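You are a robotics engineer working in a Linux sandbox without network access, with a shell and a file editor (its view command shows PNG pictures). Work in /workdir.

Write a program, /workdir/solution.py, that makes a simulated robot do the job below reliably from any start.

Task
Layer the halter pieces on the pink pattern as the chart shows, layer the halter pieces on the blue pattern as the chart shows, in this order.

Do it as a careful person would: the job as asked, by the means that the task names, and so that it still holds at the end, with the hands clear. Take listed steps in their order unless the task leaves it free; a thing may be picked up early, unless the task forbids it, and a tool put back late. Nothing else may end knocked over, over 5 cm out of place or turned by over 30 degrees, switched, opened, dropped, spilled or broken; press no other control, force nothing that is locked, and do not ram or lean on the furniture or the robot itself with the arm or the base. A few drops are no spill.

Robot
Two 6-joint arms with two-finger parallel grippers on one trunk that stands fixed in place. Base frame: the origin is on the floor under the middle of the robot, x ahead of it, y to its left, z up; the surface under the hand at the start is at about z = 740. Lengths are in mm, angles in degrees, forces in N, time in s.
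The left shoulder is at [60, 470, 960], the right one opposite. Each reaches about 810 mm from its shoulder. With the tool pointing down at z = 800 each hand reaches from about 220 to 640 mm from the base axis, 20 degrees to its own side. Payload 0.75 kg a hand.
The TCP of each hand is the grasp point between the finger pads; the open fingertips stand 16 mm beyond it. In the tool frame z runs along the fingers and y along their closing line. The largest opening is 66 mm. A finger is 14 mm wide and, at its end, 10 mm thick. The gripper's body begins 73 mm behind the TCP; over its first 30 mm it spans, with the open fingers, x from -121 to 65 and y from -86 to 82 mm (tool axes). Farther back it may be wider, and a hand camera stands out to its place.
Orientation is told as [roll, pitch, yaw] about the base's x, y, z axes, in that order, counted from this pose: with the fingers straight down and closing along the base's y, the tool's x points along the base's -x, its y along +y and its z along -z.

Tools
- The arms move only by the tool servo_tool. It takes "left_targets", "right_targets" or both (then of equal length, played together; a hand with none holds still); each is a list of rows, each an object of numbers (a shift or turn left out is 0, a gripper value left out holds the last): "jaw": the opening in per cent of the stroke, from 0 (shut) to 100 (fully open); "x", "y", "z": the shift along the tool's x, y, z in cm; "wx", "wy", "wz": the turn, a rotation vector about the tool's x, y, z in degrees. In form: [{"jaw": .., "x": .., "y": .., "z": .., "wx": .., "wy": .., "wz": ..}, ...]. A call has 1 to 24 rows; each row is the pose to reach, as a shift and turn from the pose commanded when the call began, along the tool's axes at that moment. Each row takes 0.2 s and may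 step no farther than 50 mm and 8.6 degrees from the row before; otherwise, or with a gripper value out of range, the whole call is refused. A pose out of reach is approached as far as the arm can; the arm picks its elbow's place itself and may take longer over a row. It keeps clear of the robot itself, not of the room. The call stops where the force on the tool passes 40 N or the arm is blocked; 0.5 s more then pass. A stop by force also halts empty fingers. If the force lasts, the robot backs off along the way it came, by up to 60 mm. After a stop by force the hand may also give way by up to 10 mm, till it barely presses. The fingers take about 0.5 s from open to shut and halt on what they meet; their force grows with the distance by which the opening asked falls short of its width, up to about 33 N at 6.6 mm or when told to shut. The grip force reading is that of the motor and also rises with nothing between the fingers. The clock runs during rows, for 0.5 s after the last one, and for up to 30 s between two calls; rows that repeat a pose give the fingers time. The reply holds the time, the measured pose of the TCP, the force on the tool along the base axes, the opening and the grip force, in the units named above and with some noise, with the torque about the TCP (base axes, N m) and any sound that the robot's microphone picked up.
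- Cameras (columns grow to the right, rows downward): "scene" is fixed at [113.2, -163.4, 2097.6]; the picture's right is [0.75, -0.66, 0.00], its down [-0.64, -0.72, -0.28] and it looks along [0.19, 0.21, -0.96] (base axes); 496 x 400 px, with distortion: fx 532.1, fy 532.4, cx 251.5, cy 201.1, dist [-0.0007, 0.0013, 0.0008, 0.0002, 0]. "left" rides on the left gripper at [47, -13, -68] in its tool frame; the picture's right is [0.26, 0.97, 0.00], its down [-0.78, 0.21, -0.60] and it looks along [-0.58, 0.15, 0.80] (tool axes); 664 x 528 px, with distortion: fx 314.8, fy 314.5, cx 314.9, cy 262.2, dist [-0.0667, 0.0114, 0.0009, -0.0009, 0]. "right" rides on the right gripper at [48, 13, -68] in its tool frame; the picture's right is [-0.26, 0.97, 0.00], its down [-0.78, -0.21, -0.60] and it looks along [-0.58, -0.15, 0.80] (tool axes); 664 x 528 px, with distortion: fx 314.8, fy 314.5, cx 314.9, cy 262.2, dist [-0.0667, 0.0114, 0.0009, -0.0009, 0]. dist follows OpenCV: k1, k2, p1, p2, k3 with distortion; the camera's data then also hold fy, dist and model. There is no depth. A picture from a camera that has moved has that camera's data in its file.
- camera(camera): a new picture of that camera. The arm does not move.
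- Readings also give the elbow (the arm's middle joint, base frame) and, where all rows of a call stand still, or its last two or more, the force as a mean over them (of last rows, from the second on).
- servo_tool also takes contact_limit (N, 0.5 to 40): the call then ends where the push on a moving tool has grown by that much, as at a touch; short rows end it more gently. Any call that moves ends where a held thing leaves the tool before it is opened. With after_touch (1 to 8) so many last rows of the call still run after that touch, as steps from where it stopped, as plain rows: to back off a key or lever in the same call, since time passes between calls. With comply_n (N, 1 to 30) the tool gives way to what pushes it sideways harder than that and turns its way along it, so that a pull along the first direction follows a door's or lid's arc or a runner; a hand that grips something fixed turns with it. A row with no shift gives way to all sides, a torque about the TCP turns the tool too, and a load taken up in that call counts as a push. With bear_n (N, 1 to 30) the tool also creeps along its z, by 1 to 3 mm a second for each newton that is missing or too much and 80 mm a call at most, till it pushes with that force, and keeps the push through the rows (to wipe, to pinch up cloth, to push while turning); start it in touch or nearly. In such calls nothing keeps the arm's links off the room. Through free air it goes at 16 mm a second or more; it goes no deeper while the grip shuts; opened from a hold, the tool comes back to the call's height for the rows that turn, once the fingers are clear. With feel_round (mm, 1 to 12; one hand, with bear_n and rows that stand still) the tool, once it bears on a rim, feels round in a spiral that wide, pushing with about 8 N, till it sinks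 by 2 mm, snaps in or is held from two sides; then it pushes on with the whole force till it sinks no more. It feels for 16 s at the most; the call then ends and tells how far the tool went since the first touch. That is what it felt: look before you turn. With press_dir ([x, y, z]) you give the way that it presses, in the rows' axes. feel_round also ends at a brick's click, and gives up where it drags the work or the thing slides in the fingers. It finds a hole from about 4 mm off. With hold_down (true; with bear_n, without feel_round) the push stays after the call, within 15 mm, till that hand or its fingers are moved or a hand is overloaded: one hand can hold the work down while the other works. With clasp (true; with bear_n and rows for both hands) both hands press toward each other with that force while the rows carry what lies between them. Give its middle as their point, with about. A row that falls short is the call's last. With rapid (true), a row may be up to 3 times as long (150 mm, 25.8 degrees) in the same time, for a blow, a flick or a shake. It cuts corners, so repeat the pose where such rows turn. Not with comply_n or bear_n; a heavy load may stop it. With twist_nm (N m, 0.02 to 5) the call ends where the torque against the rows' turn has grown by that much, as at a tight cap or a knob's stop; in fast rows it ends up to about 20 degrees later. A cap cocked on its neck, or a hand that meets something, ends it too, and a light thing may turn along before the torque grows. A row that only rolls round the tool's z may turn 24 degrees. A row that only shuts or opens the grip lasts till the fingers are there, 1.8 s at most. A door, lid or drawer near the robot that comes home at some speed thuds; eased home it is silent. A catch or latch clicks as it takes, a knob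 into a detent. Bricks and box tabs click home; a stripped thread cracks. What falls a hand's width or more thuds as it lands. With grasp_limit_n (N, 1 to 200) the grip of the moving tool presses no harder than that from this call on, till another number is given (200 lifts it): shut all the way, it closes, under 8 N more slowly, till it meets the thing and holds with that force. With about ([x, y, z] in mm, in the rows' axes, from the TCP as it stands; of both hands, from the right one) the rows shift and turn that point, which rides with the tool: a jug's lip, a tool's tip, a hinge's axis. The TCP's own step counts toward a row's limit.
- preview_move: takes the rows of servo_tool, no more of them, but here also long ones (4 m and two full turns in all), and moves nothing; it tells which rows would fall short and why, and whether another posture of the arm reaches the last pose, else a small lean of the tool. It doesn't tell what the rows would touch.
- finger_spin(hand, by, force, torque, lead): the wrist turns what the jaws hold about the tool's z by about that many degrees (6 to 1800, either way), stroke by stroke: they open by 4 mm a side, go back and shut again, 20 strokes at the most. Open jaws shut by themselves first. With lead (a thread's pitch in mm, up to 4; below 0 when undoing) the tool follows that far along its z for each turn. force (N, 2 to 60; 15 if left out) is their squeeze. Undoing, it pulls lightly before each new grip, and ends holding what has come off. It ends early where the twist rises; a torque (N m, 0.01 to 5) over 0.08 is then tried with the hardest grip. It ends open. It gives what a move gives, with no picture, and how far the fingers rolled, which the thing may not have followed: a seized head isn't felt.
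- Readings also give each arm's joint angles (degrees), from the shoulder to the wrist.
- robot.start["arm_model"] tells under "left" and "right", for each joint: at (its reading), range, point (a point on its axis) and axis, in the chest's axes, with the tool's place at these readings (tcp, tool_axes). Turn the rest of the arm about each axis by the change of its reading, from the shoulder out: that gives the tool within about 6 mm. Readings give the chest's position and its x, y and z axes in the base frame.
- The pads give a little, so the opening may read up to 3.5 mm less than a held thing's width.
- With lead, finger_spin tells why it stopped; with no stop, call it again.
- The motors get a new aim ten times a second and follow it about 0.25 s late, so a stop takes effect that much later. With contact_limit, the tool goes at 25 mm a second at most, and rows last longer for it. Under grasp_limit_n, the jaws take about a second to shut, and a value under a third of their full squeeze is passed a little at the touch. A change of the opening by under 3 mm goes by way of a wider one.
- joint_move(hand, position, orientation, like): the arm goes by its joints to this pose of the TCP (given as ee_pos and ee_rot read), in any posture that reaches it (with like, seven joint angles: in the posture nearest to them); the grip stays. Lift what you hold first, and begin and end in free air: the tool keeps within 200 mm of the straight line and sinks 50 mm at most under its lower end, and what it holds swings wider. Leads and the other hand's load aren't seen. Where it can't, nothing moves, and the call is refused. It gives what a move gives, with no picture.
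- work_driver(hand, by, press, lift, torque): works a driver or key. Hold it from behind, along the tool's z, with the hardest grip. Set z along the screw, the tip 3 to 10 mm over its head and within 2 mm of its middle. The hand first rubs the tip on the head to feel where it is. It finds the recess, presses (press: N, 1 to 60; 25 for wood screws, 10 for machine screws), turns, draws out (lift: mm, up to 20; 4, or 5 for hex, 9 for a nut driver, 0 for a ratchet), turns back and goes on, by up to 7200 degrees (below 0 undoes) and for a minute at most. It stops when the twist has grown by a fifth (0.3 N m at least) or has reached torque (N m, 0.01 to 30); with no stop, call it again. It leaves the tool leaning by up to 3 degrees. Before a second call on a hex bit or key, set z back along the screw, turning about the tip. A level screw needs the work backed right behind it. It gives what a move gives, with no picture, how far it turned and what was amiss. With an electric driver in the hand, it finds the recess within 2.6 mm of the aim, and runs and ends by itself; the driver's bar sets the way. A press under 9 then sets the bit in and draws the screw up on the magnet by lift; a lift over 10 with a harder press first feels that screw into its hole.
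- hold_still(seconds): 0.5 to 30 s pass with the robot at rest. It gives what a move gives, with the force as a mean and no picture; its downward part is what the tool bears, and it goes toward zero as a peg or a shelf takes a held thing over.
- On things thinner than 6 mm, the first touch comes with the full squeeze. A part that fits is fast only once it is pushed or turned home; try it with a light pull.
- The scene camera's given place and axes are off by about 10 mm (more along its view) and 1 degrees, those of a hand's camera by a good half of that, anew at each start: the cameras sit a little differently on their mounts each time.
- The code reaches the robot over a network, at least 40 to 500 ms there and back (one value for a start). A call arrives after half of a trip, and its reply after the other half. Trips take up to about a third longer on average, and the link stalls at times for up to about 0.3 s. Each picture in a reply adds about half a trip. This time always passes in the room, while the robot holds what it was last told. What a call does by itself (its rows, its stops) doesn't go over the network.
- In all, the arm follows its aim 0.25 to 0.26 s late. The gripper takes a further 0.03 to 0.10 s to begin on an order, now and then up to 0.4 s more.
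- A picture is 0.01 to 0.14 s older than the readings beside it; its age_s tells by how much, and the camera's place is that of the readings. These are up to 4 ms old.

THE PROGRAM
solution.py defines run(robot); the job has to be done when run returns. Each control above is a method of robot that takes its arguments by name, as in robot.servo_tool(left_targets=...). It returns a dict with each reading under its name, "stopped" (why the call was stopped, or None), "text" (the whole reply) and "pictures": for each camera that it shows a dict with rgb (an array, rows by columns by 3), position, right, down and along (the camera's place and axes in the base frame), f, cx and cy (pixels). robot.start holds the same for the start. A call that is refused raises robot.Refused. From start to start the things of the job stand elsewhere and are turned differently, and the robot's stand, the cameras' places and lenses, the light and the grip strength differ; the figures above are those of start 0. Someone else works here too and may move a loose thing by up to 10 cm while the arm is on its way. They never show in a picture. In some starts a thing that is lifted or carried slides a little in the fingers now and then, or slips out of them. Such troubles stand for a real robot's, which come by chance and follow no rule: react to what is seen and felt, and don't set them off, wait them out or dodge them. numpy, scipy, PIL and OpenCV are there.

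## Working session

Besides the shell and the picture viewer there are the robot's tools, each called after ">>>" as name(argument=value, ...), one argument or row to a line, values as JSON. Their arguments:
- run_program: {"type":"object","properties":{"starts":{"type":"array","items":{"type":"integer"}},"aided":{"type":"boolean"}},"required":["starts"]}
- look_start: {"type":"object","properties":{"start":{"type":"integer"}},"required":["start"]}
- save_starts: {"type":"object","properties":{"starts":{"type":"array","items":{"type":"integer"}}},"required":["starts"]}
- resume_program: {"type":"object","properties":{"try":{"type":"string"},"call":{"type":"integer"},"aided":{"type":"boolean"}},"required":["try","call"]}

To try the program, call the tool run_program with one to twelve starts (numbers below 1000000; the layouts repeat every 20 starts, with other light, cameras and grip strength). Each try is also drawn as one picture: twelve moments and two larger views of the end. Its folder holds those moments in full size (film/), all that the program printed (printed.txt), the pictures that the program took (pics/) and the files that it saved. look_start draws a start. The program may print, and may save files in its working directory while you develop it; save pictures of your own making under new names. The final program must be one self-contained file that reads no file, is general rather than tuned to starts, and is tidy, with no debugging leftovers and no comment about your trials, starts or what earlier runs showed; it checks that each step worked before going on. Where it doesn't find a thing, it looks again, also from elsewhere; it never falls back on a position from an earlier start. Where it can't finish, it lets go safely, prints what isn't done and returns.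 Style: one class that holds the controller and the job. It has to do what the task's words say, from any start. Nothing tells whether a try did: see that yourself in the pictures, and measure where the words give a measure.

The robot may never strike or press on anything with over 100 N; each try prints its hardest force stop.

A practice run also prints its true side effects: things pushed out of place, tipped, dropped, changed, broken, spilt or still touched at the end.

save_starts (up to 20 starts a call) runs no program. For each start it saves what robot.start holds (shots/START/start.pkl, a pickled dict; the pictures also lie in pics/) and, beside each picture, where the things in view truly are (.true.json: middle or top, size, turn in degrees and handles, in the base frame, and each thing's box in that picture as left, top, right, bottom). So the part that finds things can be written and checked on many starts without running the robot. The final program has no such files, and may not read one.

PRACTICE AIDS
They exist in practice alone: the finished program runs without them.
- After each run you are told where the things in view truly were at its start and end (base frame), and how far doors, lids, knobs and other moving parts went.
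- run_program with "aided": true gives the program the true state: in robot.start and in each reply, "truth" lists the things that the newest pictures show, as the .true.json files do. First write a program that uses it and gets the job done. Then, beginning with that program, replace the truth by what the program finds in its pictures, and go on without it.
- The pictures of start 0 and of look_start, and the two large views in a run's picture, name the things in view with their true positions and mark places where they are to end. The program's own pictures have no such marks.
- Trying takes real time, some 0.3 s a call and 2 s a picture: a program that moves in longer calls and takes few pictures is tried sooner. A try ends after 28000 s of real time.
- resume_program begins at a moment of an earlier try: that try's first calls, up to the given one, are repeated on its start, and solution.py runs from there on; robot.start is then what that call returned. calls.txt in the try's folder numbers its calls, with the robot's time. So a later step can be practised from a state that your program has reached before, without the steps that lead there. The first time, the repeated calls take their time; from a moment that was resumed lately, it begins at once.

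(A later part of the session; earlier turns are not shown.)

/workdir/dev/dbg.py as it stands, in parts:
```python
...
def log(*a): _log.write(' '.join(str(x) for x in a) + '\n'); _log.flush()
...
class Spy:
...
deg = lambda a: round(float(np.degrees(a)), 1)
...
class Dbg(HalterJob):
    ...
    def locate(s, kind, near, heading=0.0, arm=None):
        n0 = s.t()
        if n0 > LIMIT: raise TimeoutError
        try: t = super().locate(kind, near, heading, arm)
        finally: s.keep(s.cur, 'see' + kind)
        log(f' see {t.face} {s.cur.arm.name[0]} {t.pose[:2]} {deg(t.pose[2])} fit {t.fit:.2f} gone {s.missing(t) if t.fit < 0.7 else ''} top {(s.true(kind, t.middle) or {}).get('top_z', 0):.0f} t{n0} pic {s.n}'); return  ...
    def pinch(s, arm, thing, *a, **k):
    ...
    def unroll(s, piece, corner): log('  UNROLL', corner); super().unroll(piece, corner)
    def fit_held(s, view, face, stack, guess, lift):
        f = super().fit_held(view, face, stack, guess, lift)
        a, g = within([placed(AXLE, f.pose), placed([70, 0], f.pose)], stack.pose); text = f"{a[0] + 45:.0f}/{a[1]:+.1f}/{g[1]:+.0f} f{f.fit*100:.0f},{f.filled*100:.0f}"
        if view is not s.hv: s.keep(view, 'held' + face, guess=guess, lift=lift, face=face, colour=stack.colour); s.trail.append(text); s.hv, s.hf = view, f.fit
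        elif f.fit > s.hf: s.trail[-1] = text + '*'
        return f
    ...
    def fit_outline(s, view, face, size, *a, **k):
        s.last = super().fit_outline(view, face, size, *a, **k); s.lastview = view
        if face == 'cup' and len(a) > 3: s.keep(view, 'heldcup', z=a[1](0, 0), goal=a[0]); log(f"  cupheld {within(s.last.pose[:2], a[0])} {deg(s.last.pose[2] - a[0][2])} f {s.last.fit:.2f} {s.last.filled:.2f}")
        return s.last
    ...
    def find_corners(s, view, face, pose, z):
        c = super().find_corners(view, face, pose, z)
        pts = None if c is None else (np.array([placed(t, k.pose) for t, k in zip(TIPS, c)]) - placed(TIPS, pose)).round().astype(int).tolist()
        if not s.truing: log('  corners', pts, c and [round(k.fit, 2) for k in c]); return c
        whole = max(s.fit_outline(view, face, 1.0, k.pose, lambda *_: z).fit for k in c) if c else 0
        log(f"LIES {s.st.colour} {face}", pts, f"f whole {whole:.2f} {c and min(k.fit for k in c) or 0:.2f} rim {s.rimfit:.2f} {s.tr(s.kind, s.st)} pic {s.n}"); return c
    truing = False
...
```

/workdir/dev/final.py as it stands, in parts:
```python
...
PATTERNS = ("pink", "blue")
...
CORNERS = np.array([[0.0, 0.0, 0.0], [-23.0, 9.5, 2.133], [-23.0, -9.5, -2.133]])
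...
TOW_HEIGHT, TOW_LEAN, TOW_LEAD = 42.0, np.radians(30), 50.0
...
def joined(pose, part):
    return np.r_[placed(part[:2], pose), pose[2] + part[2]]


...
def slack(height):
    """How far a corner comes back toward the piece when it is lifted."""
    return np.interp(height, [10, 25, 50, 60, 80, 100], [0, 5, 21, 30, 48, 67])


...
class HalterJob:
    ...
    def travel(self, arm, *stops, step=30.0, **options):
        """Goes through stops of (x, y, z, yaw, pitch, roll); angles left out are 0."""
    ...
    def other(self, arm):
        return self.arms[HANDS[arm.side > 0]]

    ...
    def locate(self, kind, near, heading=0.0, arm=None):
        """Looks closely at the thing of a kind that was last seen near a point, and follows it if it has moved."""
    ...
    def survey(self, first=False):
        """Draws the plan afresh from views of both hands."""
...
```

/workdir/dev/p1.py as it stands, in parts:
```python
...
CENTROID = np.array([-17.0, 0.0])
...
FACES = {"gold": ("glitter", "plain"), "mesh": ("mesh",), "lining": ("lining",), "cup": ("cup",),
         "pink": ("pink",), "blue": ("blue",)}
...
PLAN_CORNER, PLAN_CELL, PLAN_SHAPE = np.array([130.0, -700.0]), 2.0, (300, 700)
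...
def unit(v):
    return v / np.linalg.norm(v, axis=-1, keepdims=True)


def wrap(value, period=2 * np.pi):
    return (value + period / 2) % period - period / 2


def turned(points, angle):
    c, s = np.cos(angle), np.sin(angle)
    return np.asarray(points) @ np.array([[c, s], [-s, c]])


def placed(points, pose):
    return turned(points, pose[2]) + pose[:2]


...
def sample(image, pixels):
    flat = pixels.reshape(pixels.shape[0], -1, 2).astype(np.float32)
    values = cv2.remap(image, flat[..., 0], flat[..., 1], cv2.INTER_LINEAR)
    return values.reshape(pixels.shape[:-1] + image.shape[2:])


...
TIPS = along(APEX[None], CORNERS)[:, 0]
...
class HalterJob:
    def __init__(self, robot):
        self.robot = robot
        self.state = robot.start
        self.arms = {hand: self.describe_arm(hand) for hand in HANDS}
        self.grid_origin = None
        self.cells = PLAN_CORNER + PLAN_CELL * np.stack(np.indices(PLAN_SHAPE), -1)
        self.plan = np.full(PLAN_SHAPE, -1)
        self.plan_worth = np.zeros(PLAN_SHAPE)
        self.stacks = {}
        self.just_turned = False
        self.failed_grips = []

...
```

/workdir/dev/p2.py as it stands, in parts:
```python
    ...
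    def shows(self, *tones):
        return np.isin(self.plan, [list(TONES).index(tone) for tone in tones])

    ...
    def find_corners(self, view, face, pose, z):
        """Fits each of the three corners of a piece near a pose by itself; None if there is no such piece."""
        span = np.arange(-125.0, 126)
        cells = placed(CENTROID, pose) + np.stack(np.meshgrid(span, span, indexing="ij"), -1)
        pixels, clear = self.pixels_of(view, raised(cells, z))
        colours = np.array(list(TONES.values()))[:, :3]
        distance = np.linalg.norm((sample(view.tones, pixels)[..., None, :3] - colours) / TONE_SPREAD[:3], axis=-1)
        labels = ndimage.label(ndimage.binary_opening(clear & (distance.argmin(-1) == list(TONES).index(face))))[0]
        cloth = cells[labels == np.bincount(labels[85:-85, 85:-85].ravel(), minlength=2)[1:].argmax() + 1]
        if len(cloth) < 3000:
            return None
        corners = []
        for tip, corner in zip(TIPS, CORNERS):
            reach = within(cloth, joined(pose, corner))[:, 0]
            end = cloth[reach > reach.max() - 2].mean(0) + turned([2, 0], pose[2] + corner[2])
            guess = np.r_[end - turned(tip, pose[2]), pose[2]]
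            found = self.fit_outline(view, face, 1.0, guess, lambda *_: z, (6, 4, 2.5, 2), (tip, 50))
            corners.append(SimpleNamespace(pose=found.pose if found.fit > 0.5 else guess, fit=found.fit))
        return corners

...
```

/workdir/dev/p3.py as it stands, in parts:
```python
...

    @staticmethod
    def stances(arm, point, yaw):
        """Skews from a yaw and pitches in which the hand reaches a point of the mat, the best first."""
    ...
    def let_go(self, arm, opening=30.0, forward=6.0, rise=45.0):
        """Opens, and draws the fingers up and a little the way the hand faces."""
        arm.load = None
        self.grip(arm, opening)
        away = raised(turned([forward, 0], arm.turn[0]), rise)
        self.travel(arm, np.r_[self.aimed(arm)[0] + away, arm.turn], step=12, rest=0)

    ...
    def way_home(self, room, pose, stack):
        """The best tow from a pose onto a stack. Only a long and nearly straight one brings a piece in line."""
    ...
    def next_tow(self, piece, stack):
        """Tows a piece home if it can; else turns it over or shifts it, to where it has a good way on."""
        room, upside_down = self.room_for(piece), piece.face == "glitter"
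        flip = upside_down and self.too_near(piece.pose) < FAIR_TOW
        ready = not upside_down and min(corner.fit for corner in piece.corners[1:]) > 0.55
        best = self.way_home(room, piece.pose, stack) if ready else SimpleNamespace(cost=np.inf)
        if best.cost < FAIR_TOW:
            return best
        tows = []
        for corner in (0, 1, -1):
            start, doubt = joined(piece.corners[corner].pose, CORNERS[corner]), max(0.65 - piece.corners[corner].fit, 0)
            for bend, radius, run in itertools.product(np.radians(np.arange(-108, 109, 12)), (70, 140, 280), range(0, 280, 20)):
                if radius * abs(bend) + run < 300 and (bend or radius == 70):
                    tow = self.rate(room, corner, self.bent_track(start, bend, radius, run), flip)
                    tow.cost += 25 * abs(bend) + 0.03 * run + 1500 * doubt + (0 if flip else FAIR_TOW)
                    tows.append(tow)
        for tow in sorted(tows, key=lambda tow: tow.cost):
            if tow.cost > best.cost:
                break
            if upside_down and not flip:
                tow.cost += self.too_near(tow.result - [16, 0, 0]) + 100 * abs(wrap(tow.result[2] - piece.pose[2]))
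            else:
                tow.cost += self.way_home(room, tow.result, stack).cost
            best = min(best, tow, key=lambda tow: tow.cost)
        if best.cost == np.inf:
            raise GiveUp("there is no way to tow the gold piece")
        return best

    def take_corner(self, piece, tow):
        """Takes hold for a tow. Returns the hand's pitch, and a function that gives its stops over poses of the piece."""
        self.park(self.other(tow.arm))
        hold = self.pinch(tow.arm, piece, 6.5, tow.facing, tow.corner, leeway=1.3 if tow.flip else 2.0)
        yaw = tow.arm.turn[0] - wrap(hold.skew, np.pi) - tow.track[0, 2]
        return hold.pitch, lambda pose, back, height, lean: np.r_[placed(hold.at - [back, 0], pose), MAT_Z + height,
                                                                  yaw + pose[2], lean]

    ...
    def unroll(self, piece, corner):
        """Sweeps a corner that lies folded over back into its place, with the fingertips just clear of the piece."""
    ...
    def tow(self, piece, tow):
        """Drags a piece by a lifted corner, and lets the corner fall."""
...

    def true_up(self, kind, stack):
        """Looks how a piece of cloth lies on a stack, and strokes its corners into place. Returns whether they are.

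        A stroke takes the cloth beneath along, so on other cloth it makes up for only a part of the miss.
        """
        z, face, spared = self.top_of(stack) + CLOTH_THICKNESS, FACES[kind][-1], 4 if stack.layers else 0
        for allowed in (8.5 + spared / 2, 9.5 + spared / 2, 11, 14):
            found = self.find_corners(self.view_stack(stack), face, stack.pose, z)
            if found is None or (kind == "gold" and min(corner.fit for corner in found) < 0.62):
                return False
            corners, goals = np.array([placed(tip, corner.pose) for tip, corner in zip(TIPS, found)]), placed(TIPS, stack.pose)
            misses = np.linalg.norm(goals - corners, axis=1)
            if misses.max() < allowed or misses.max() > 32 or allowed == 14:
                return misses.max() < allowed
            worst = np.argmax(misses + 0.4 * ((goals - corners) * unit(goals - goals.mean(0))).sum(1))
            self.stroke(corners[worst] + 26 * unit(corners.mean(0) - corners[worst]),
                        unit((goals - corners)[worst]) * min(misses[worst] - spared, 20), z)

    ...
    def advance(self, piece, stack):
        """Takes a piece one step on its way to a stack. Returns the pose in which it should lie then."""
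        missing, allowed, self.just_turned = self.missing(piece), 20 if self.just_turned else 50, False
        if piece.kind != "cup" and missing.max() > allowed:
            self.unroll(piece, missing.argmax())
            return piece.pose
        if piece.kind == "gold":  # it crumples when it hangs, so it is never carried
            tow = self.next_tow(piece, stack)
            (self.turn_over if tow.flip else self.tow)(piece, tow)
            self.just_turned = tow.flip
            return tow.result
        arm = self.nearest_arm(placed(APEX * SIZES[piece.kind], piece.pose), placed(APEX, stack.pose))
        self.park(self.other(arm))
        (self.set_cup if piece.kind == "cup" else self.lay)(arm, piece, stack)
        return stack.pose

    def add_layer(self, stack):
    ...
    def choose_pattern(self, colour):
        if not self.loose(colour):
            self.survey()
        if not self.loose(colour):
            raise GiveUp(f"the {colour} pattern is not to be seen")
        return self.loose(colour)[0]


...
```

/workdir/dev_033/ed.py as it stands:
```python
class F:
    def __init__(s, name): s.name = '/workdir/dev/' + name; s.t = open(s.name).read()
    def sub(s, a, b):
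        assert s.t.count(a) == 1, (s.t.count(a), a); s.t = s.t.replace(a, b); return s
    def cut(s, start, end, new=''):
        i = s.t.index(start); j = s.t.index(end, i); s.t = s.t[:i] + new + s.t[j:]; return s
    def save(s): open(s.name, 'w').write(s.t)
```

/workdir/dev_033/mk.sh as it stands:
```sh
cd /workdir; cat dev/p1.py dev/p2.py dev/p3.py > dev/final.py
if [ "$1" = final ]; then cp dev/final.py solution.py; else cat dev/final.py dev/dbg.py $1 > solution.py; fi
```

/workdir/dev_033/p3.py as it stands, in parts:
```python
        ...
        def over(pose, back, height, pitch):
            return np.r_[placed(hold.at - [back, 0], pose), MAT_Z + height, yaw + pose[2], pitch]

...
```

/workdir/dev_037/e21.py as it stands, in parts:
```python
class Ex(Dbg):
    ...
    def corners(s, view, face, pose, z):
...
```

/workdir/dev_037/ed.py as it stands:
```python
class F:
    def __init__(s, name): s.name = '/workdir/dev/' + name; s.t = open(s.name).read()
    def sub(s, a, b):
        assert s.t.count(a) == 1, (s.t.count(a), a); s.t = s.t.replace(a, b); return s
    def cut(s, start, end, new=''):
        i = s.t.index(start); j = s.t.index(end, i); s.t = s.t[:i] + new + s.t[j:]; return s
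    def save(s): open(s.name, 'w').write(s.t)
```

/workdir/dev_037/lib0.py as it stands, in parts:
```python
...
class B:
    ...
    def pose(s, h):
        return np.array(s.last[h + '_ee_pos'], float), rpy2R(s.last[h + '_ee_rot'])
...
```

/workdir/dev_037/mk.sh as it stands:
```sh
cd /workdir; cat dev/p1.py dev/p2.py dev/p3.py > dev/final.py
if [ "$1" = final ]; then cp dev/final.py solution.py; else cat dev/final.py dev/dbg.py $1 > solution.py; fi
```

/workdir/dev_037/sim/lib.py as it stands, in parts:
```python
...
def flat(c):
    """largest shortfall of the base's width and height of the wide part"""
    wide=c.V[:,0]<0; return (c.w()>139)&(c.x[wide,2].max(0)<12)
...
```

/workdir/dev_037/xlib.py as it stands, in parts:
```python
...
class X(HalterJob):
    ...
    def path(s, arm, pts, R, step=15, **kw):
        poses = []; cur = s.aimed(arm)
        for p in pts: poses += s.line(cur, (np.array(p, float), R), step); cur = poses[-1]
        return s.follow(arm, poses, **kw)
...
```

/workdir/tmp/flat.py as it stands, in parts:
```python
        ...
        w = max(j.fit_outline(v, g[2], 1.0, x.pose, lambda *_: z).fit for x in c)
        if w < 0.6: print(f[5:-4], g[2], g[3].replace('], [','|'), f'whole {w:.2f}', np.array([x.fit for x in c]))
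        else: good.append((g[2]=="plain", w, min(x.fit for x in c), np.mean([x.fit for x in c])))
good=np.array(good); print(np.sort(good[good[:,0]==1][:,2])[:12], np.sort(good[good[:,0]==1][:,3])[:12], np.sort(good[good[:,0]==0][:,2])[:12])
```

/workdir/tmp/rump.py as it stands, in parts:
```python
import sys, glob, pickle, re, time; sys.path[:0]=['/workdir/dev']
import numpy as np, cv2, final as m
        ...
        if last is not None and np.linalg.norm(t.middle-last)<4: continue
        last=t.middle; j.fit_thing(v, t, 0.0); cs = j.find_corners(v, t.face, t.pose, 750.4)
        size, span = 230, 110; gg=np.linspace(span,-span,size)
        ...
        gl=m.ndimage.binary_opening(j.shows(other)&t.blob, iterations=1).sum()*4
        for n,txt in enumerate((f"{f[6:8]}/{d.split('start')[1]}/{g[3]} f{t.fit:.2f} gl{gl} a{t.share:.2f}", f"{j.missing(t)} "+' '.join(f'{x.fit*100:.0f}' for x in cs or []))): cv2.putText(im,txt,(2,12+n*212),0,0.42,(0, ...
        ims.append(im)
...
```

View /workdir/tmp/a.png

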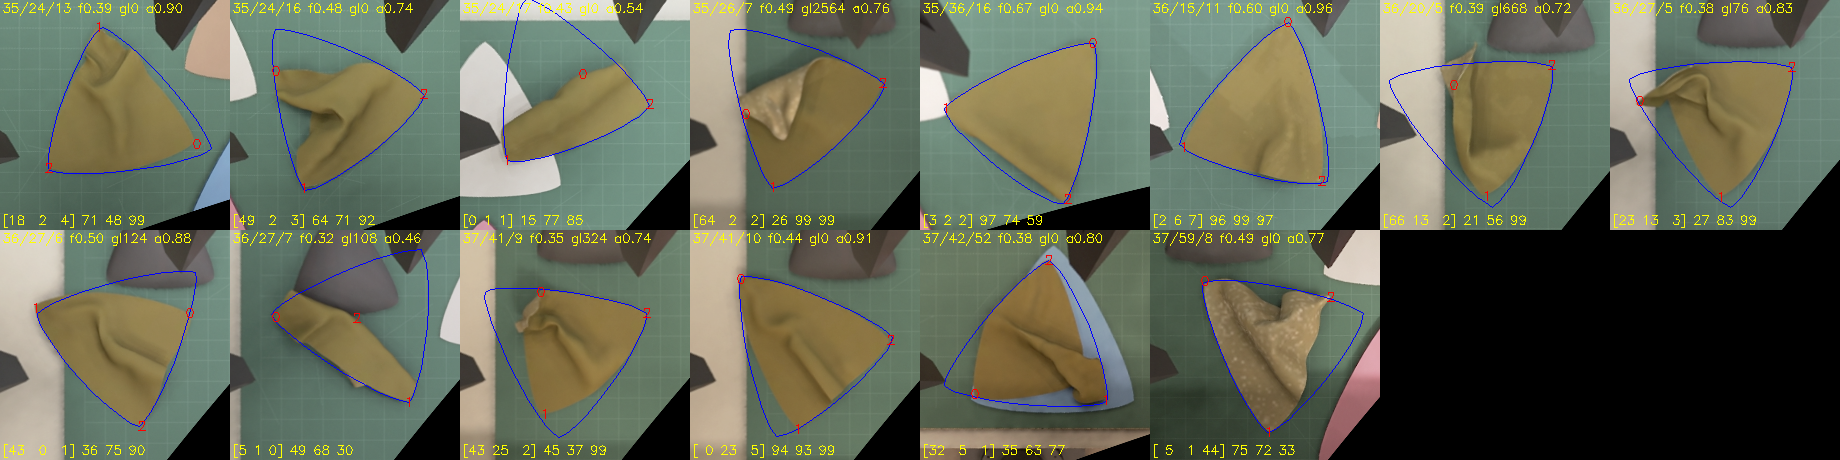

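```bash
cd /workdir && cat > /tmp/e.py <<'E'
import sys; sys.path.insert(0,'/workdir/dev')
from ed import F
f=F('p1.py')
f.sub("self.just_turned = False","self.just_swept = False")
f.save()
f=F('p2.py')
f.cut("    @staticmethod\n    def missing(piece)","    def fit_held",'''    def flap(self, piece):
        """The corner of a piece that lies folded over on top of it, if any. On the gold it shows the other face."""
        spots = placed(TIPS[:, None] + np.arange(70)[:, None] * unit(CENTROID - TIPS[:, None]), piece.pose)
        inside = sample(piece.blob.astype(np.float32), ((spots - PLAN_CORNER) / PLAN_CELL)[..., ::-1]) > 0.5
        missing = inside.cumsum(1).clip(0, 1).sum(1).max() * 0 + (inside.cumsum(1) == 0).sum(1)
        if piece.kind == "gold":
            reverse = ndimage.binary_opening(piece.blob & self.shows(*set(FACES["gold"]) - {piece.face}))
            folded = reverse.sum() * PLAN_CELL ** 2 > 60
        else:
            folded = piece.kind != "cup" and piece.corners[0].fit < 0.5
        return missing.argmax() if folded and piece.fit < 0.7 and missing.max() > 20 else None

''')
f.sub("inside.cumsum(1).clip(0, 1).sum(1).max() * 0 + ","")
f.sub('''            guess = np.r_[end - turned(tip, pose[2]), pose[2]]
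            found = self.fit_outline(view, face, 1.0, guess, lambda *_: z, (6, 4, 2.5, 2), (tip, 50))
            corners.append(SimpleNamespace(pose=found.pose if found.fit > 0.5 else guess, fit=found.fit))
''','''            guesses = [np.r_[end - turned(tip, heading), heading] for heading in pose[2] + np.radians([0, 18, -18])]
            found = max((self.fit_outline(view, face, 1.0, guess, lambda *_: z, (6, 4, 2.5, 2), (tip, 50))
                         for guess in guesses), key=lambda fitted: fitted.fit)
            corners.append(SimpleNamespace(pose=found.pose if found.fit > 0.5 else guesses[0], fit=found.fit))
''')
f.save()
f=F('p3.py')
f.sub('''        missing, allowed, self.just_turned = self.missing(piece), 20 if self.just_turned else 50, False
        if piece.kind != "cup" and missing.max() > allowed:
            self.unroll(piece, missing.argmax())
            return piece.pose
''','''        flap = None if self.just_swept else self.flap(piece)
        self.just_swept = flap is not None
        if self.just_swept:
            self.unroll(piece, flap)
            return piece.pose
''')
f.sub("            self.just_turned = tow.flip\n","")
f.sub('''            if found is None or (kind == "gold" and min(corner.fit for corner in found) < 0.62):
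                return False
''','''            if found is None or (kind == "gold" and not self.lies_flat(found)):
                return False
''')
f.sub('''    def true_up(self''','''    def lies_flat(self, corners):
        """Whether all corners of a piece have their shape and point the way they should to one another."""
        headings = [wrap(corner.pose[2] - corners[0].pose[2]) for corner in corners]
        return min(corner.fit for corner in corners) > 0.62 and np.ptp(headings) < np.radians(14)

    def true_up(self''')
f.sub("    def lies_flat(self, corners)","    @staticmethod\n    def lies_flat(corners)")
f.save()
f=F('dbg.py')
f.sub(""" gone {s.missing(t) if t.fit < 0.7 else ''}""","")
f.sub("{c and min(k.fit for k in c) or 0:.2f}","{c and min(k.fit for k in c) or 0:.2f} ptp {c and deg(np.ptp([wrap(k.pose[2] - c[0].pose[2]) for k in c]))}")
f.save()
E
python /tmp/e.py; sh dev/mk.sh; sed -i 's/f"{j.missing(t)} "/f"{j.flap(t)} "/; s/cs = j.find_corners(v, t.face, t.pose, 750.4)/cs = t.corners = j.find_corners(v, t.face, t.pose, 750.4)/' tmp/rump.py
python - <<'E'
t=open('/workdir/tmp/flat.py').read()
t=t.replace("np.array([x.fit for x in c]))\n","np.array([x.fit for x in c]), round(np.degrees(np.ptp([x.pose[2] for x in c]))), j.lies_flat(c))\n").replace("np.mean([x.fit for x in c])","-np.degrees(np.ptp([x.pose[2] for x in c]))")
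open('/workdir/tmp/flat.py','w').write(t)
E
(OMP_NUM_THREADS=1 python tmp/rump.py runs/03[5-7]_start* &  OMP_NUM_THREADS=1 python tmp/flat.py runs/037_start* runs/033_start* runs/032_start*; wait)
```

```text
16
037_start40/x_044_stack_right plain [[-4, 3|-4, -3|6, 4]] whole 0.52 [0.98 0.98 0.83] 1 True
037_start42/x_048_stack_right plain [[-4, 4|4, -10|16, -2]] whole 0.43 [0.95 0.99 0.4 ] 23 False
037_start42/x_049_stack_right plain [[-13, -2|-4, -10|-3, 15]] whole 0.35 [0.93 0.99 0.51] 25 False
037_start42/x_050_stack_right plain [[-11, -2|-2, -13|1, 9]] whole 0.40 [0.89 0.99 0.62] 22 False
037_start42/x_051_stack_right plain [[-12, 5|0, 3|-4, 23]] whole 0.40 [0.92 0.98 0.58] 25 False
033_start22/x_060_stack_right lining [[-186, -74|-71, -84|-75, -53]] whole 0.22 [0.18 0.45 0.39] 0 False
033_start23/x_043_stack_right plain [[-41, 57|43, 29|-3, 105]] whole 0.24 [0.74 0.44 0.5 ] 18 False
033_start23/x_046_stack_right plain [[-38, 55|53, 35|4, 107]] whole 0.23 [0.71 0.33 0.48] 19 False
033_start23/x_049_stack_right plain [[-39, 55|53, 45|4, 109]] whole 0.29 [0.72 0.45 0.58] 20 False
033_start23/x_052_stack_right plain [[-43, 54|47, 32|0, 104]] whole 0.25 [0.69 0.37 0.51] 21 False
033_start26/x_042_stack_right plain [[-6, -5|7, 0|-2, 10]] whole 0.45 [0.99 0.98 0.23] 24 False
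033_start26/x_043_stack_right plain [[-6, -5|7, 0|-8, 15]] whole 0.47 [0.99 0.97 0.22] 25 False
033_start26/x_044_stack_right plain [[0, -7|9, -7|-7, 15]] whole 0.49 [0.94 0.99 0.43] 23 False
033_start26/x_045_stack_right plain [[6, -11|11, -20|-1, 8]] whole 0.47 [0.96 0.99 0.55] 23 False
033_start26/x_046_stack_right plain [[0, 1|7, -3|-5, 26]] whole 0.46 [0.97 0.97 0.62] 34 False
033_start26/x_056_stack_right plain [[-1, -8|8, 0|-8, 12]] whole 0.55 [0.96 0.6  0.52] 19 False
033_start26/x_058_stack_right plain [[-68, 122|38, 54|5, 70]] whole 0.26 [0.37 0.55 0.51] 19 False
033_start26/x_061_stack_right plain [[-69, 121|37, 52|-11, 75]] whole 0.32 [0.29 0.61 0.53] 24 False
033_start26/x_064_stack_right plain [[-69, 121|37, 53|-12, 76]] whole 0.24 [0.24 0.61 0.5 ] 19 False
033_start35/x_065_stack_right plain [[-60, 38|5, -6|10, -6]] whole 0.47 [0.71 0.99 0.56] 17 False
033_start35/x_070_stack_right plain [[-62, 38|5, -6|11, -6]] whole 0.47 [0.68 0.99 0.55] 18 False
033_start35/x_075_stack_right plain [[-62, 38|5, -6|11, -6]] whole 0.47 [0.69 0.99 0.54] 18 False
032_start6/x_016_stack_left plain [[-1, 0|3, 1|13, 8]] whole 0.48 [0.97 0.97 0.5 ] 10 False
[0.76 0.82 0.83 0.85 0.9  0.9  0.9  0.9  0.9  0.9  0.9  0.91] [-4.43 -2.17 -2.11 -2.1  -2.03 -1.91 -1.91 -1.9  -1.9  -1.86 -1.81 -1.75] [0.45 0.52 0.55 0.68 0.69 0.7  0.71 0.72 0.73 0.75 0.75 0.75]
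```

View /workdir/tmp/a.png

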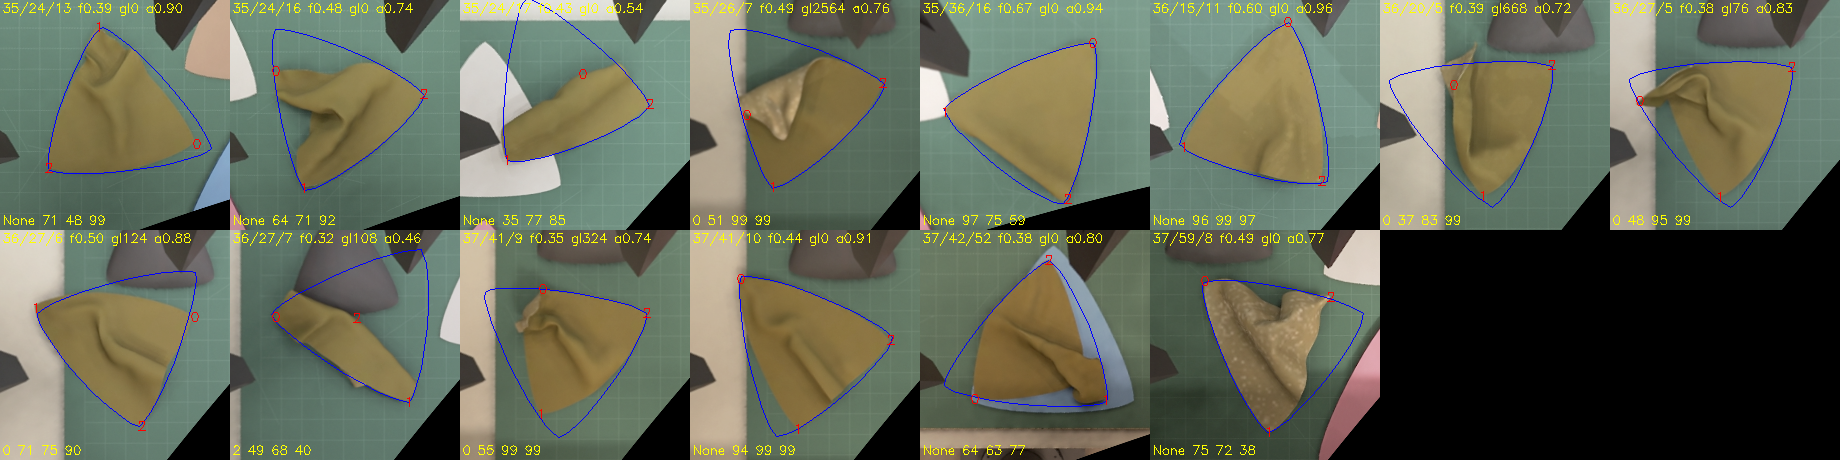

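```bash
cd /workdir && cat > /tmp/e.py <<'E'
import sys; sys.path.insert(0,'/workdir/dev')
from ed import F
f=F('p3.py')
f.sub("np.ptp(headings) < np.radians(14)","np.ptp(headings) < np.radians(7)")
f.sub('''        ready = not upside_down and min(corner.fit for corner in piece.corners[1:]) > 0.55
        best = self.way_home(room, piece.pose, stack) if ready else SimpleNamespace(cost=np.inf)
''','''        best = SimpleNamespace(cost=np.inf) if upside_down or piece.fit < 0.55 else self.way_home(room, piece.pose, stack)
''')
f.sub('''            start, doubt = joined(piece.corners[corner].pose, CORNERS[corner]), max(0.65 - piece.corners[corner].fit, 0)
''','''            start = joined(piece.corners[corner].pose, CORNERS[corner])
            doubt = max(max(other.fit for other in piece.corners) - piece.corners[corner].fit - 0.1, 0)
''')
f.save()
E
python /tmp/e.py; cat > dev/e40.py <<'E'


class Ex(Dbg):
    deep = False; homes = 0; flips = 0
    def pinch(s, arm, thing, station, facing=1, corner=0, leeway=np.inf):
        if s.deep: station, leeway, s.deep = 10.5, np.inf, False; log('  INJECT deep')
        return super().pinch(arm, thing, station, facing, corner, leeway)
    def turn_over(s, piece, tow):
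        s.flips += 1; s.deep = s.flips == 1 and s.odd; super().turn_over(piece, tow)
    def tow(s, piece, tow):
        s.homes += tow.home
        if not tow.home or s.homes > 1 or s.odd and s.t() > 200: return super().tow(piece, tow)
        arm, track, lean = tow.arm, tow.track[::2], -tow.facing * TOW_LEAN; log('  INJECT no peel')
        s.deep = True; pitch, over = s.take_corner(piece, tow)
        s.travel(arm, *[over(pose, slack(TOW_HEIGHT), TOW_HEIGHT + 3, lean) for pose in track], step=14, rest=2)
        s.let_go(arm, opening=16, forward=0)
    def draw_in(s, arm, hold, stack, aside): log('  aside', round(aside, 1)); return super().draw_in(arm, hold, stack, aside + (17 if s.odd else -17))
    def run(s):
        s.odd = int(s.robot.start['pictures']['left']['rgb'].sum()) % 2
        s.survey(first=True)
        for colour in PATTERNS: s.stacks[colour] = SimpleNamespace(colour=colour, pose=s.locate(colour, s.choose_pattern(colour).middle).pose, layers=0)
        s.add_layer(s.stacks['pink'])
        if s.t() < 340: s.add_layer(s.stacks['pink'])
LIMIT = 470
def run(robot):
    try: Ex(Spy(robot)).run()
    except TimeoutError: pass
    except Exception: log(traceback.format_exc()[-500:])
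E
sh dev/mk.sh; cat tmp/t.py | head -20; (OMP_NUM_THREADS=1 timeout 100 python tmp/t.py 2 | tail -12); sh dev/mk.sh dev/e40.py
```

```text
import sys, os, time; sys.path[:0]=['/workdir','/workdir/dev']
d = f'/workdir/tmp/w{sys.argv[1]}'; os.system(f'rm -rf {d}; mkdir -p {d}'); os.chdir(d)
import solution as m, fake, numpy as np
r=fake.Fake(int(sys.argv[1]),m)
m.HalterJob.find_fingertips=lambda *a:1
t0=time.time(); m.run(r); print(open('log.txt').read()); print(r.t, r.calls, r.pics, time.time()-t0)
 see lining r [487.5 -53. ] -0.0 fit 0.99 top 750 t464 pic 55
  pinch r [-8.7] h -1.9 pitch -30.0 skew 0.0 o 1.5 lands 1 stops 0 +3.2/1.5
  steer -51/+3.6/+1 f71,94 | -33/+2.9/-2 f75,90* | -20/+2.6/-1 f72,94* | -10/+3.4/-3 f70,99* | -3/+5.5/+4 f71,99* | -3/+3.5/+3 f75,99* | -3/+3.5/+2 f83,92
LIES blue lining [[-1, -5], [0, -1], [-2, 1]] f whole 0.80 0.93 ptp 1.3 rim 0.74 true [ 1. -3.] top 750/750/750 pic 65
RESULT blue lining True 524
 see cup r [ 487.7 -225.8] 0.1 fit 0.97 top 750 t524 pic 66
  cupheld [-0.5 -0.2] 0.2 f 0.99 1.00
  pinch r [-11.7] h 0.0 pitch 0.0 skew 0.0 o 1.5 lands 1 stops 0 +1.7/1.5
  cupheld [-3.5  1.2] 0.5 f 0.73 1.00
RESULT blue cup True [ 0.3 -0.5] -0.4 f 0.64 true [-3.  1.] top 750/750/750/750 t566

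569.5999999999948 281 80 85.71677803993225
```

>>> run_program(
  starts=[0,1,2,3,4,5,7,12,15,16,19,22],
)

```text
start 0: the program ran to its end; ended at 429 s after 237 calls; force stops 4, the hardest at 40 N; side effects: none; picture: runs/040_start0/film.png
truly, at the start (base frame, mm): gold piece middle [379.0, 466.0, 750.0]; gold piece middle [555.0, 120.0, 750.0]; mesh piece middle [521.0, 293.0, 750.0]; mesh piece middle [345.0, -226.0, 750.0]; lining piece middle [345.0, 120.0, 750.0]; lining piece middle [521.0, -53.0, 750.0]; triangle cup middle [526.0, 466.0, 763.0]; triangle cup middle [526.0, -226.0, 763.0]; pink pattern middle [362.0, 293.0, 751.0], turned -90.0 degrees; blue pattern middle [362.0, -53.0, 751.0], turned -90.0 degrees; green work board middle [450.0, 120.0, 744.0], turned -90.0 degrees; black thumb nut middle [765.0, -80.0, 1175.0], turned -90.0 degrees; black thumb nut middle [765.0, -140.0, 1175.0], turned -90.0 degrees
truly, at the end (base frame, mm): gold piece middle [346.0, 293.0, 754.0]; gold piece middle [555.0, 120.0, 750.0]; mesh piece middle [521.0, 293.0, 750.0]; mesh piece middle [345.0, -226.0, 750.0]; lining piece middle [345.0, 120.0, 750.0]; lining piece middle [521.0, -53.0, 750.0]; triangle cup middle [526.0, 466.0, 763.0]; triangle cup middle [526.0, -226.0, 763.0]; pink pattern middle [362.0, 293.0, 751.0], turned -90.0 degrees; blue pattern middle [362.0, -53.0, 751.0], turned -90.0 degrees; green work board middle [450.0, 120.0, 744.0], turned -90.0 degrees; skirt on a hanger middle [598.0, -625.0, 1092.0], turned -178.0 degrees; blouse on a hanger middle [594.0, -702.0, 1118.0], turned 178.0 degrees

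start 1: the program ran to its end; ended at 297 s after 159 calls; force stops 2, the hardest at 40 N; side effects: none; picture: runs/040_start1/film.png
truly, at the start (base frame, mm): gold piece middle [330.0, 316.0, 750.0]; gold piece middle [505.0, -30.0, 750.0]; mesh piece middle [471.0, 143.0, 750.0]; mesh piece middle [294.0, -376.0, 750.0]; lining piece middle [295.0, -30.0, 750.0]; lining piece middle [470.0, -203.0, 750.0]; triangle cup middle [476.0, 316.0, 763.0]; triangle cup middle [476.0, -376.0, 763.0]; pink pattern middle [312.0, 143.0, 751.0], turned -90.0 degrees; blue pattern middle [312.0, -203.0, 751.0], turned -90.0 degrees; green work board middle [400.0, -30.0, 744.0], turned -90.0 degrees; black thumb nut middle [715.0, -230.0, 1175.0], turned -90.0 degrees; black thumb nut middle [715.0, -290.0, 1175.0], turned -90.0 degrees; chart middle [754.0, -207.0, 873.0], turned -85.0 degrees; winder bed middle [760.0, -30.0, 1200.0], turned -90.0 degrees
truly, at the end (base frame, mm): gold piece middle [301.0, 141.0, 754.0]; gold piece middle [505.0, -30.0, 750.0]; mesh piece middle [471.0, 143.0, 750.0]; mesh piece middle [294.0, -376.0, 750.0]; lining piece middle [295.0, -30.0, 750.0]; lining piece middle [471.0, -203.0, 750.0]; triangle cup middle [476.0, 316.0, 763.0]; triangle cup middle [476.0, -376.0, 763.0]; pink pattern middle [312.0, 143.0, 751.0], turned -90.0 degrees; blue pattern middle [312.0, -203.0, 751.0], turned -90.0 degrees; green work board middle [400.0, -30.0, 744.0], turned -90.0 degrees; skirt on a hanger middle [548.0, -775.0, 1092.0], turned -178.0 degrees; black thumb nut middle [715.0, -290.0, 1175.0], turned -90.0 degrees

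start 2: the program ran to its end; ended at 484 s after 314 calls; force stops 4, the hardest at 40 N; side effects: none; picture: runs/040_start2/film.png
truly, at the start (base frame, mm): gold piece middle [329.0, 466.0, 750.0]; gold piece middle [505.0, 120.0, 750.0]; mesh piece middle [471.0, 293.0, 750.0]; mesh piece middle [295.0, -226.0, 750.0]; lining piece middle [295.0, 120.0, 750.0]; lining piece middle [471.0, -53.0, 750.0]; triangle cup middle [476.0, 466.0, 763.0]; triangle cup middle [476.0, -226.0, 763.0]; pink pattern middle [312.0, 293.0, 751.0], turned -90.0 degrees; blue pattern middle [312.0, -53.0, 751.0], turned -90.0 degrees; green work board middle [400.0, 120.0, 744.0], turned -90.0 degrees; chart middle [729.0, -34.0, 873.0], turned -85.0 degrees
truly, at the end (base frame, mm): gold piece middle [297.0, 291.0, 754.0]; gold piece middle [505.0, 120.0, 750.0]; mesh piece middle [217.0, 388.0, 756.0]; mesh piece middle [295.0, -226.0, 750.0]; lining piece middle [295.0, 120.0, 750.0]; lining piece middle [471.0, -53.0, 750.0]; triangle cup middle [476.0, 466.0, 763.0]; triangle cup middle [476.0, -226.0, 763.0]; pink pattern middle [313.0, 293.0, 751.0], turned -90.0 degrees; blue pattern middle [312.0, -53.0, 751.0], turned -90.0 degrees; green work board middle [400.0, 120.0, 744.0], turned -90.0 degrees

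start 3: the program ran to its end; ended at 334 s after 182 calls; force stops 1, the hardest at 40 N; side effects: none; picture: runs/040_start3/film.png
truly, at the start (base frame, mm): gold piece middle [330.0, 316.0, 750.0]; gold piece middle [505.0, -30.0, 750.0]; mesh piece middle [471.0, 143.0, 750.0]; mesh piece middle [294.0, -376.0, 750.0]; lining piece middle [295.0, -30.0, 750.0]; lining piece middle [470.0, -203.0, 750.0]; triangle cup middle [476.0, 316.0, 763.0]; triangle cup middle [476.0, -376.0, 763.0]; pink pattern middle [312.0, 143.0, 751.0], turned -90.0 degrees; blue pattern middle [312.0, -203.0, 751.0], turned -90.0 degrees; green work board middle [400.0, -30.0, 744.0], turned -90.0 degrees; black thumb nut middle [715.0, -230.0, 1175.0], turned -90.0 degrees; black thumb nut middle [715.0, -290.0, 1175.0], turned -90.0 degrees
truly, at the end (base frame, mm): gold piece middle [296.0, 143.0, 754.0]; gold piece middle [506.0, -30.0, 750.0]; mesh piece middle [298.0, 141.0, 756.0]; mesh piece middle [294.0, -376.0, 750.0]; lining piece middle [295.0, -30.0, 750.0]; lining piece middle [471.0, -203.0, 750.0]; triangle cup middle [476.0, 316.0, 763.0]; triangle cup middle [476.0, -376.0, 763.0]; pink pattern middle [312.0, 143.0, 751.0], turned -90.0 degrees; blue pattern middle [312.0, -203.0, 751.0], turned -90.0 degrees; green work board middle [400.0, -30.0, 744.0], turned -90.0 degrees; skirt on a hanger middle [548.0, -775.0, 1092.0], turned -178.0 degrees; chart middle [716.0, -222.0, 873.0], turned -88.0 degrees; black thumb nut middle [715.0, -290.0, 1175.0], turned -90.0 degrees

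start 4: the program ran to its end; ended at 296 s after 157 calls; force stops 2, the hardest at 40 N; side effects: none; picture: runs/040_start4/film.png
truly, at the start (base frame, mm): gold piece middle [330.0, 316.0, 750.0]; gold piece middle [505.0, -30.0, 750.0]; mesh piece middle [471.0, 143.0, 750.0]; mesh piece middle [294.0, -376.0, 750.0]; lining piece middle [295.0, -30.0, 750.0]; lining piece middle [470.0, -203.0, 750.0]; triangle cup middle [476.0, 316.0, 763.0]; triangle cup middle [476.0, -376.0, 763.0]; pink pattern middle [312.0, 143.0, 751.0], turned -90.0 degrees; blue pattern middle [312.0, -203.0, 751.0], turned -90.0 degrees; green work board middle [400.0, -30.0, 744.0], turned -90.0 degrees; black thumb nut middle [715.0, -230.0, 1175.0], turned -90.0 degrees
truly, at the end (base frame, mm): gold piece middle [294.0, 144.0, 754.0]; gold piece middle [505.0, -30.0, 750.0]; mesh piece middle [471.0, 143.0, 750.0]; mesh piece middle [294.0, -376.0, 750.0]; lining piece middle [295.0, -30.0, 750.0]; lining piece middle [471.0, -203.0, 750.0]; triangle cup middle [476.0, 316.0, 763.0]; triangle cup middle [476.0, -376.0, 763.0]; pink pattern middle [312.0, 143.0, 751.0], turned -90.0 degrees; blue pattern middle [312.0, -203.0, 751.0], turned -90.0 degrees; green work board middle [400.0, -30.0, 744.0], turned -90.0 degrees; skirt on a hanger middle [548.0, -775.0, 1092.0], turned -178.0 degrees

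start 5: the program ran to its end; ended at 498 s after 285 calls; force stops 3, the hardest at 40 N; side effects: none; picture: runs/040_start5/film.png
truly, at the start (base frame, mm): gold piece middle [329.0, 316.0, 750.0]; gold piece middle [505.0, -30.0, 750.0]; mesh piece middle [471.0, 143.0, 750.0]; mesh piece middle [295.0, -376.0, 750.0]; lining piece middle [295.0, -30.0, 750.0]; lining piece middle [471.0, -203.0, 750.0]; triangle cup middle [476.0, 316.0, 763.0]; triangle cup middle [476.0, -376.0, 763.0]; pink pattern middle [312.0, 143.0, 751.0], turned -90.0 degrees; blue pattern middle [312.0, -203.0, 751.0], turned -90.0 degrees; green work board middle [400.0, -30.0, 744.0], turned -90.0 degrees; black thumb nut middle [715.0, -230.0, 1175.0], turned -90.0 degrees
truly, at the end (base frame, mm): gold piece middle [292.0, 146.0, 755.0]; gold piece middle [505.0, -30.0, 750.0]; mesh piece middle [471.0, 143.0, 750.0]; mesh piece middle [295.0, -376.0, 750.0]; lining piece middle [295.0, -30.0, 750.0]; lining piece middle [471.0, -203.0, 750.0]; triangle cup middle [476.0, 315.0, 763.0]; triangle cup middle [476.0, -376.0, 763.0]; pink pattern middle [312.0, 143.0, 751.0], turned -90.0 degrees; blue pattern middle [312.0, -203.0, 751.0], turned -90.0 degrees; green work board middle [400.0, -30.0, 744.0], turned -90.0 degrees; skirt on a hanger middle [548.0, -775.0, 1092.0], turned -178.0 degrees

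start 7: the program ran to its end; ended at 328 s after 186 calls; force stops 1, the hardest at 40 N; side effects: none; picture: runs/040_start7/film.png
truly, at the start (base frame, mm): gold piece middle [329.0, 466.0, 750.0]; gold piece middle [505.0, 120.0, 750.0]; mesh piece middle [471.0, 293.0, 750.0]; mesh piece middle [295.0, -226.0, 750.0]; lining piece middle [295.0, 120.0, 750.0]; lining piece middle [471.0, -53.0, 750.0]; triangle cup middle [476.0, 466.0, 763.0]; triangle cup middle [476.0, -226.0, 763.0]; pink pattern middle [312.0, 293.0, 751.0], turned -90.0 degrees; blue pattern middle [312.0, -53.0, 751.0], turned -90.0 degrees; green work board middle [400.0, 120.0, 744.0], turned -90.0 degrees; chart middle [756.0, -65.0, 873.0], turned -85.0 degrees; black thumb nut middle [715.0, -80.0, 1175.0], turned -90.0 degrees; black thumb nut middle [715.0, -140.0, 1175.0], turned -90.0 degrees
truly, at the end (base frame, mm): gold piece middle [297.0, 293.0, 754.0]; gold piece middle [505.0, 120.0, 750.0]; mesh piece middle [292.0, 288.0, 756.0]; mesh piece middle [295.0, -226.0, 750.0]; lining piece middle [295.0, 120.0, 750.0]; lining piece middle [471.0, -53.0, 750.0]; triangle cup middle [476.0, 466.0, 763.0]; triangle cup middle [476.0, -226.0, 763.0]; pink pattern middle [312.0, 293.0, 751.0], turned -90.0 degrees; blue pattern middle [312.0, -53.0, 751.0], turned -90.0 degrees; green work board middle [400.0, 120.0, 744.0], turned -90.0 degrees; skirt on a hanger middle [548.0, -625.0, 1092.0], turned -178.0 degrees; blouse on a hanger middle [544.0, -702.0, 1118.0], turned 178.0 degrees

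start 12: the program ran to its end; ended at 347 s after 186 calls; force stops 2, the hardest at 46 N; side effects: none; picture: runs/040_start12/film.png
truly, at the start (base frame, mm): gold piece middle [329.0, 416.0, 750.0]; gold piece middle [505.0, 70.0, 750.0]; mesh piece middle [471.0, 243.0, 750.0]; mesh piece middle [295.0, -276.0, 750.0]; lining piece middle [295.0, 70.0, 750.0]; lining piece middle [471.0, -103.0, 750.0]; triangle cup middle [476.0, 416.0, 763.0]; triangle cup middle [476.0, -276.0, 763.0]; pink pattern middle [312.0, 243.0, 751.0], turned -90.0 degrees; blue pattern middle [312.0, -103.0, 751.0], turned -90.0 degrees; green work board middle [400.0, 70.0, 744.0], turned -90.0 degrees; black thumb nut middle [715.0, -130.0, 1175.0], turned -90.0 degrees; black thumb nut middle [715.0, -190.0, 1175.0], turned -90.0 degrees
truly, at the end (base frame, mm): gold piece middle [298.0, 243.0, 754.0]; gold piece middle [505.0, 70.0, 750.0]; mesh piece middle [471.0, 243.0, 750.0]; mesh piece middle [295.0, -276.0, 750.0]; lining piece middle [295.0, 70.0, 750.0]; lining piece middle [471.0, -103.0, 750.0]; triangle cup middle [476.0, 416.0, 763.0]; triangle cup middle [476.0, -276.0, 763.0]; pink pattern middle [312.0, 243.0, 751.0], turned -90.0 degrees; blue pattern middle [312.0, -103.0, 751.0], turned -90.0 degrees; green work board middle [400.0, 70.0, 744.0], turned -90.0 degrees; skirt on a hanger middle [548.0, -675.0, 1092.0], turned -178.0 degrees

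start 15: the program ran to its end; ended at 347 s after 217 calls; force stops 2, the hardest at 40 N; side effects: none; picture: runs/040_start15/film.png
truly, at the start (base frame, mm): gold piece middle [380.0, 416.0, 750.0]; gold piece middle [555.0, 70.0, 750.0]; mesh piece middle [521.0, 243.0, 750.0]; mesh piece middle [344.0, -276.0, 750.0]; lining piece middle [345.0, 70.0, 750.0]; lining piece middle [521.0, -103.0, 750.0]; triangle cup middle [526.0, 416.0, 763.0]; triangle cup middle [526.0, -276.0, 763.0]; pink pattern middle [362.0, 243.0, 751.0], turned -90.0 degrees; blue pattern middle [362.0, -103.0, 751.0], turned -90.0 degrees; green work board middle [450.0, 70.0, 744.0], turned -90.0 degrees; black thumb nut middle [765.0, -130.0, 1175.0], turned -90.0 degrees
truly, at the end (base frame, mm): gold piece middle [323.0, 259.0, 754.0]; gold piece middle [555.0, 70.0, 750.0]; mesh piece middle [521.0, 243.0, 750.0]; mesh piece middle [345.0, -276.0, 750.0]; lining piece middle [345.0, 70.0, 750.0]; lining piece middle [521.0, -103.0, 750.0]; triangle cup middle [526.0, 416.0, 763.0]; triangle cup middle [526.0, -276.0, 763.0]; pink pattern middle [342.0, 265.0, 751.0], turned -89.0 degrees; blue pattern middle [362.0, -103.0, 751.0], turned -90.0 degrees; green work board middle [450.0, 70.0, 744.0], turned -90.0 degrees; skirt on a hanger middle [598.0, -675.0, 1092.0], turned -178.0 degrees

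start 16: the program ran to its end; ended at 486 s after 247 calls; force stops 7, the hardest at 40 N; side effects: none; picture: runs/040_start16/film.png
truly, at the start (base frame, mm): gold piece middle [280.0, 366.0, 750.0]; gold piece middle [455.0, 20.0, 750.0]; mesh piece middle [421.0, 193.0, 750.0]; mesh piece middle [244.0, -326.0, 750.0]; lining piece middle [245.0, 20.0, 750.0]; lining piece middle [421.0, -153.0, 750.0]; triangle cup middle [426.0, 366.0, 763.0]; triangle cup middle [426.0, -326.0, 763.0]; pink pattern middle [262.0, 193.0, 751.0], turned -90.0 degrees; blue pattern middle [262.0, -153.0, 751.0], turned -90.0 degrees; green work board middle [350.0, 20.0, 744.0], turned -90.0 degrees; black thumb nut middle [665.0, -180.0, 1175.0], turned -90.0 degrees; black thumb nut middle [665.0, -240.0, 1175.0], turned -90.0 degrees; winder bed middle [710.0, 20.0, 1200.0], turned -90.0 degrees; long green board middle [730.0, 20.0, 1174.0], turned -90.0 degrees; stop latch middle [725.0, -304.0, 1173.0], turned -90.0 degrees
truly, at the end (base frame, mm): gold piece middle [301.0, 332.0, 750.0]; gold piece middle [456.0, 20.0, 750.0]; mesh piece middle [421.0, 193.0, 750.0]; mesh piece middle [245.0, -326.0, 750.0]; lining piece middle [245.0, 20.0, 750.0]; lining piece middle [421.0, -153.0, 750.0]; triangle cup middle [426.0, 366.0, 763.0]; triangle cup middle [426.0, -326.0, 763.0]; pink pattern middle [259.0, 189.0, 751.0], turned -94.0 degrees; blue pattern middle [262.0, -153.0, 751.0], turned -90.0 degrees; skirt on a hanger middle [498.0, -725.0, 1092.0], turned -178.0 degrees; green work board middle [350.0, 20.0, 744.0], turned -90.0 degrees; black thumb nut middle [665.0, -240.0, 1175.0], turned -90.0 degrees; stop latch middle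 [725.0, -304.0, 1173.0], turned -90.0 degrees

start 19: the program ran to its end; ended at 310 s after 180 calls; force stops 2, the hardest at 47 N; side effects: none; picture: runs/040_start19/film.png
truly, at the start (base frame, mm): gold piece middle [280.0, 366.0, 750.0]; gold piece middle [455.0, 20.0, 750.0]; mesh piece middle [421.0, 193.0, 750.0]; mesh piece middle [244.0, -326.0, 750.0]; lining piece middle [245.0, 20.0, 750.0]; lining piece middle [421.0, -153.0, 750.0]; triangle cup middle [426.0, 366.0, 763.0]; triangle cup middle [426.0, -326.0, 763.0]; pink pattern middle [262.0, 193.0, 751.0], turned -90.0 degrees; blue pattern middle [262.0, -153.0, 751.0], turned -90.0 degrees; green work board middle [350.0, 20.0, 744.0], turned -90.0 degrees; chart middle [716.0, -121.0, 873.0], turned -87.0 degrees
truly, at the end (base frame, mm): gold piece middle [255.0, 178.0, 754.0]; gold piece middle [455.0, 20.0, 750.0]; mesh piece middle [421.0, 193.0, 750.0]; mesh piece middle [244.0, -326.0, 750.0]; lining piece middle [245.0, 20.0, 750.0]; lining piece middle [421.0, -153.0, 750.0]; triangle cup middle [426.0, 366.0, 763.0]; triangle cup middle [426.0, -326.0, 763.0]; pink pattern middle [262.0, 193.0, 751.0], turned -90.0 degrees; blue pattern middle [262.0, -153.0, 751.0], turned -90.0 degrees; green work board middle [350.0, 20.0, 744.0], turned -90.0 degrees; skirt on a hanger middle [498.0, -725.0, 1092.0], turned -178.0 degrees

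start 22: the program ran to its end; ended at 397 s after 207 calls; force stops 1, the hardest at 40 N; side effects: none; picture: runs/040_start22/film.png
truly, at the start (base frame, mm): gold piece middle [329.0, 466.0, 750.0]; gold piece middle [505.0, 120.0, 750.0]; mesh piece middle [471.0, 293.0, 750.0]; mesh piece middle [295.0, -226.0, 750.0]; lining piece middle [295.0, 120.0, 750.0]; lining piece middle [471.0, -53.0, 750.0]; triangle cup middle [476.0, 466.0, 763.0]; triangle cup middle [476.0, -226.0, 763.0]; pink pattern middle [312.0, 293.0, 751.0], turned -90.0 degrees; blue pattern middle [312.0, -53.0, 751.0], turned -90.0 degrees; green work board middle [400.0, 120.0, 744.0], turned -90.0 degrees; chart middle [729.0, -34.0, 873.0], turned -85.0 degrees; black thumb nut middle [715.0, -80.0, 1175.0], turned -90.0 degrees; black thumb nut middle [715.0, -140.0, 1175.0], turned -90.0 degrees
truly, at the end (base frame, mm): gold piece middle [293.0, 291.0, 754.0]; gold piece middle [505.0, 120.0, 750.0]; mesh piece middle [294.0, 290.0, 756.0]; mesh piece middle [295.0, -226.0, 750.0]; lining piece middle [295.0, 120.0, 750.0]; lining piece middle [471.0, -53.0, 750.0]; triangle cup middle [476.0, 466.0, 763.0]; triangle cup middle [476.0, -226.0, 763.0]; pink pattern middle [312.0, 294.0, 751.0], turned -89.0 degrees; blue pattern middle [312.0, -53.0, 751.0], turned -90.0 degrees; green work board middle [400.0, 120.0, 744.0], turned -90.0 degrees; skirt on a hanger middle [548.0, -625.0, 1092.0], turned -178.0 degrees; blouse on a hanger middle [544.0, -702.0, 1118.0], turned 178.0 degrees
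```

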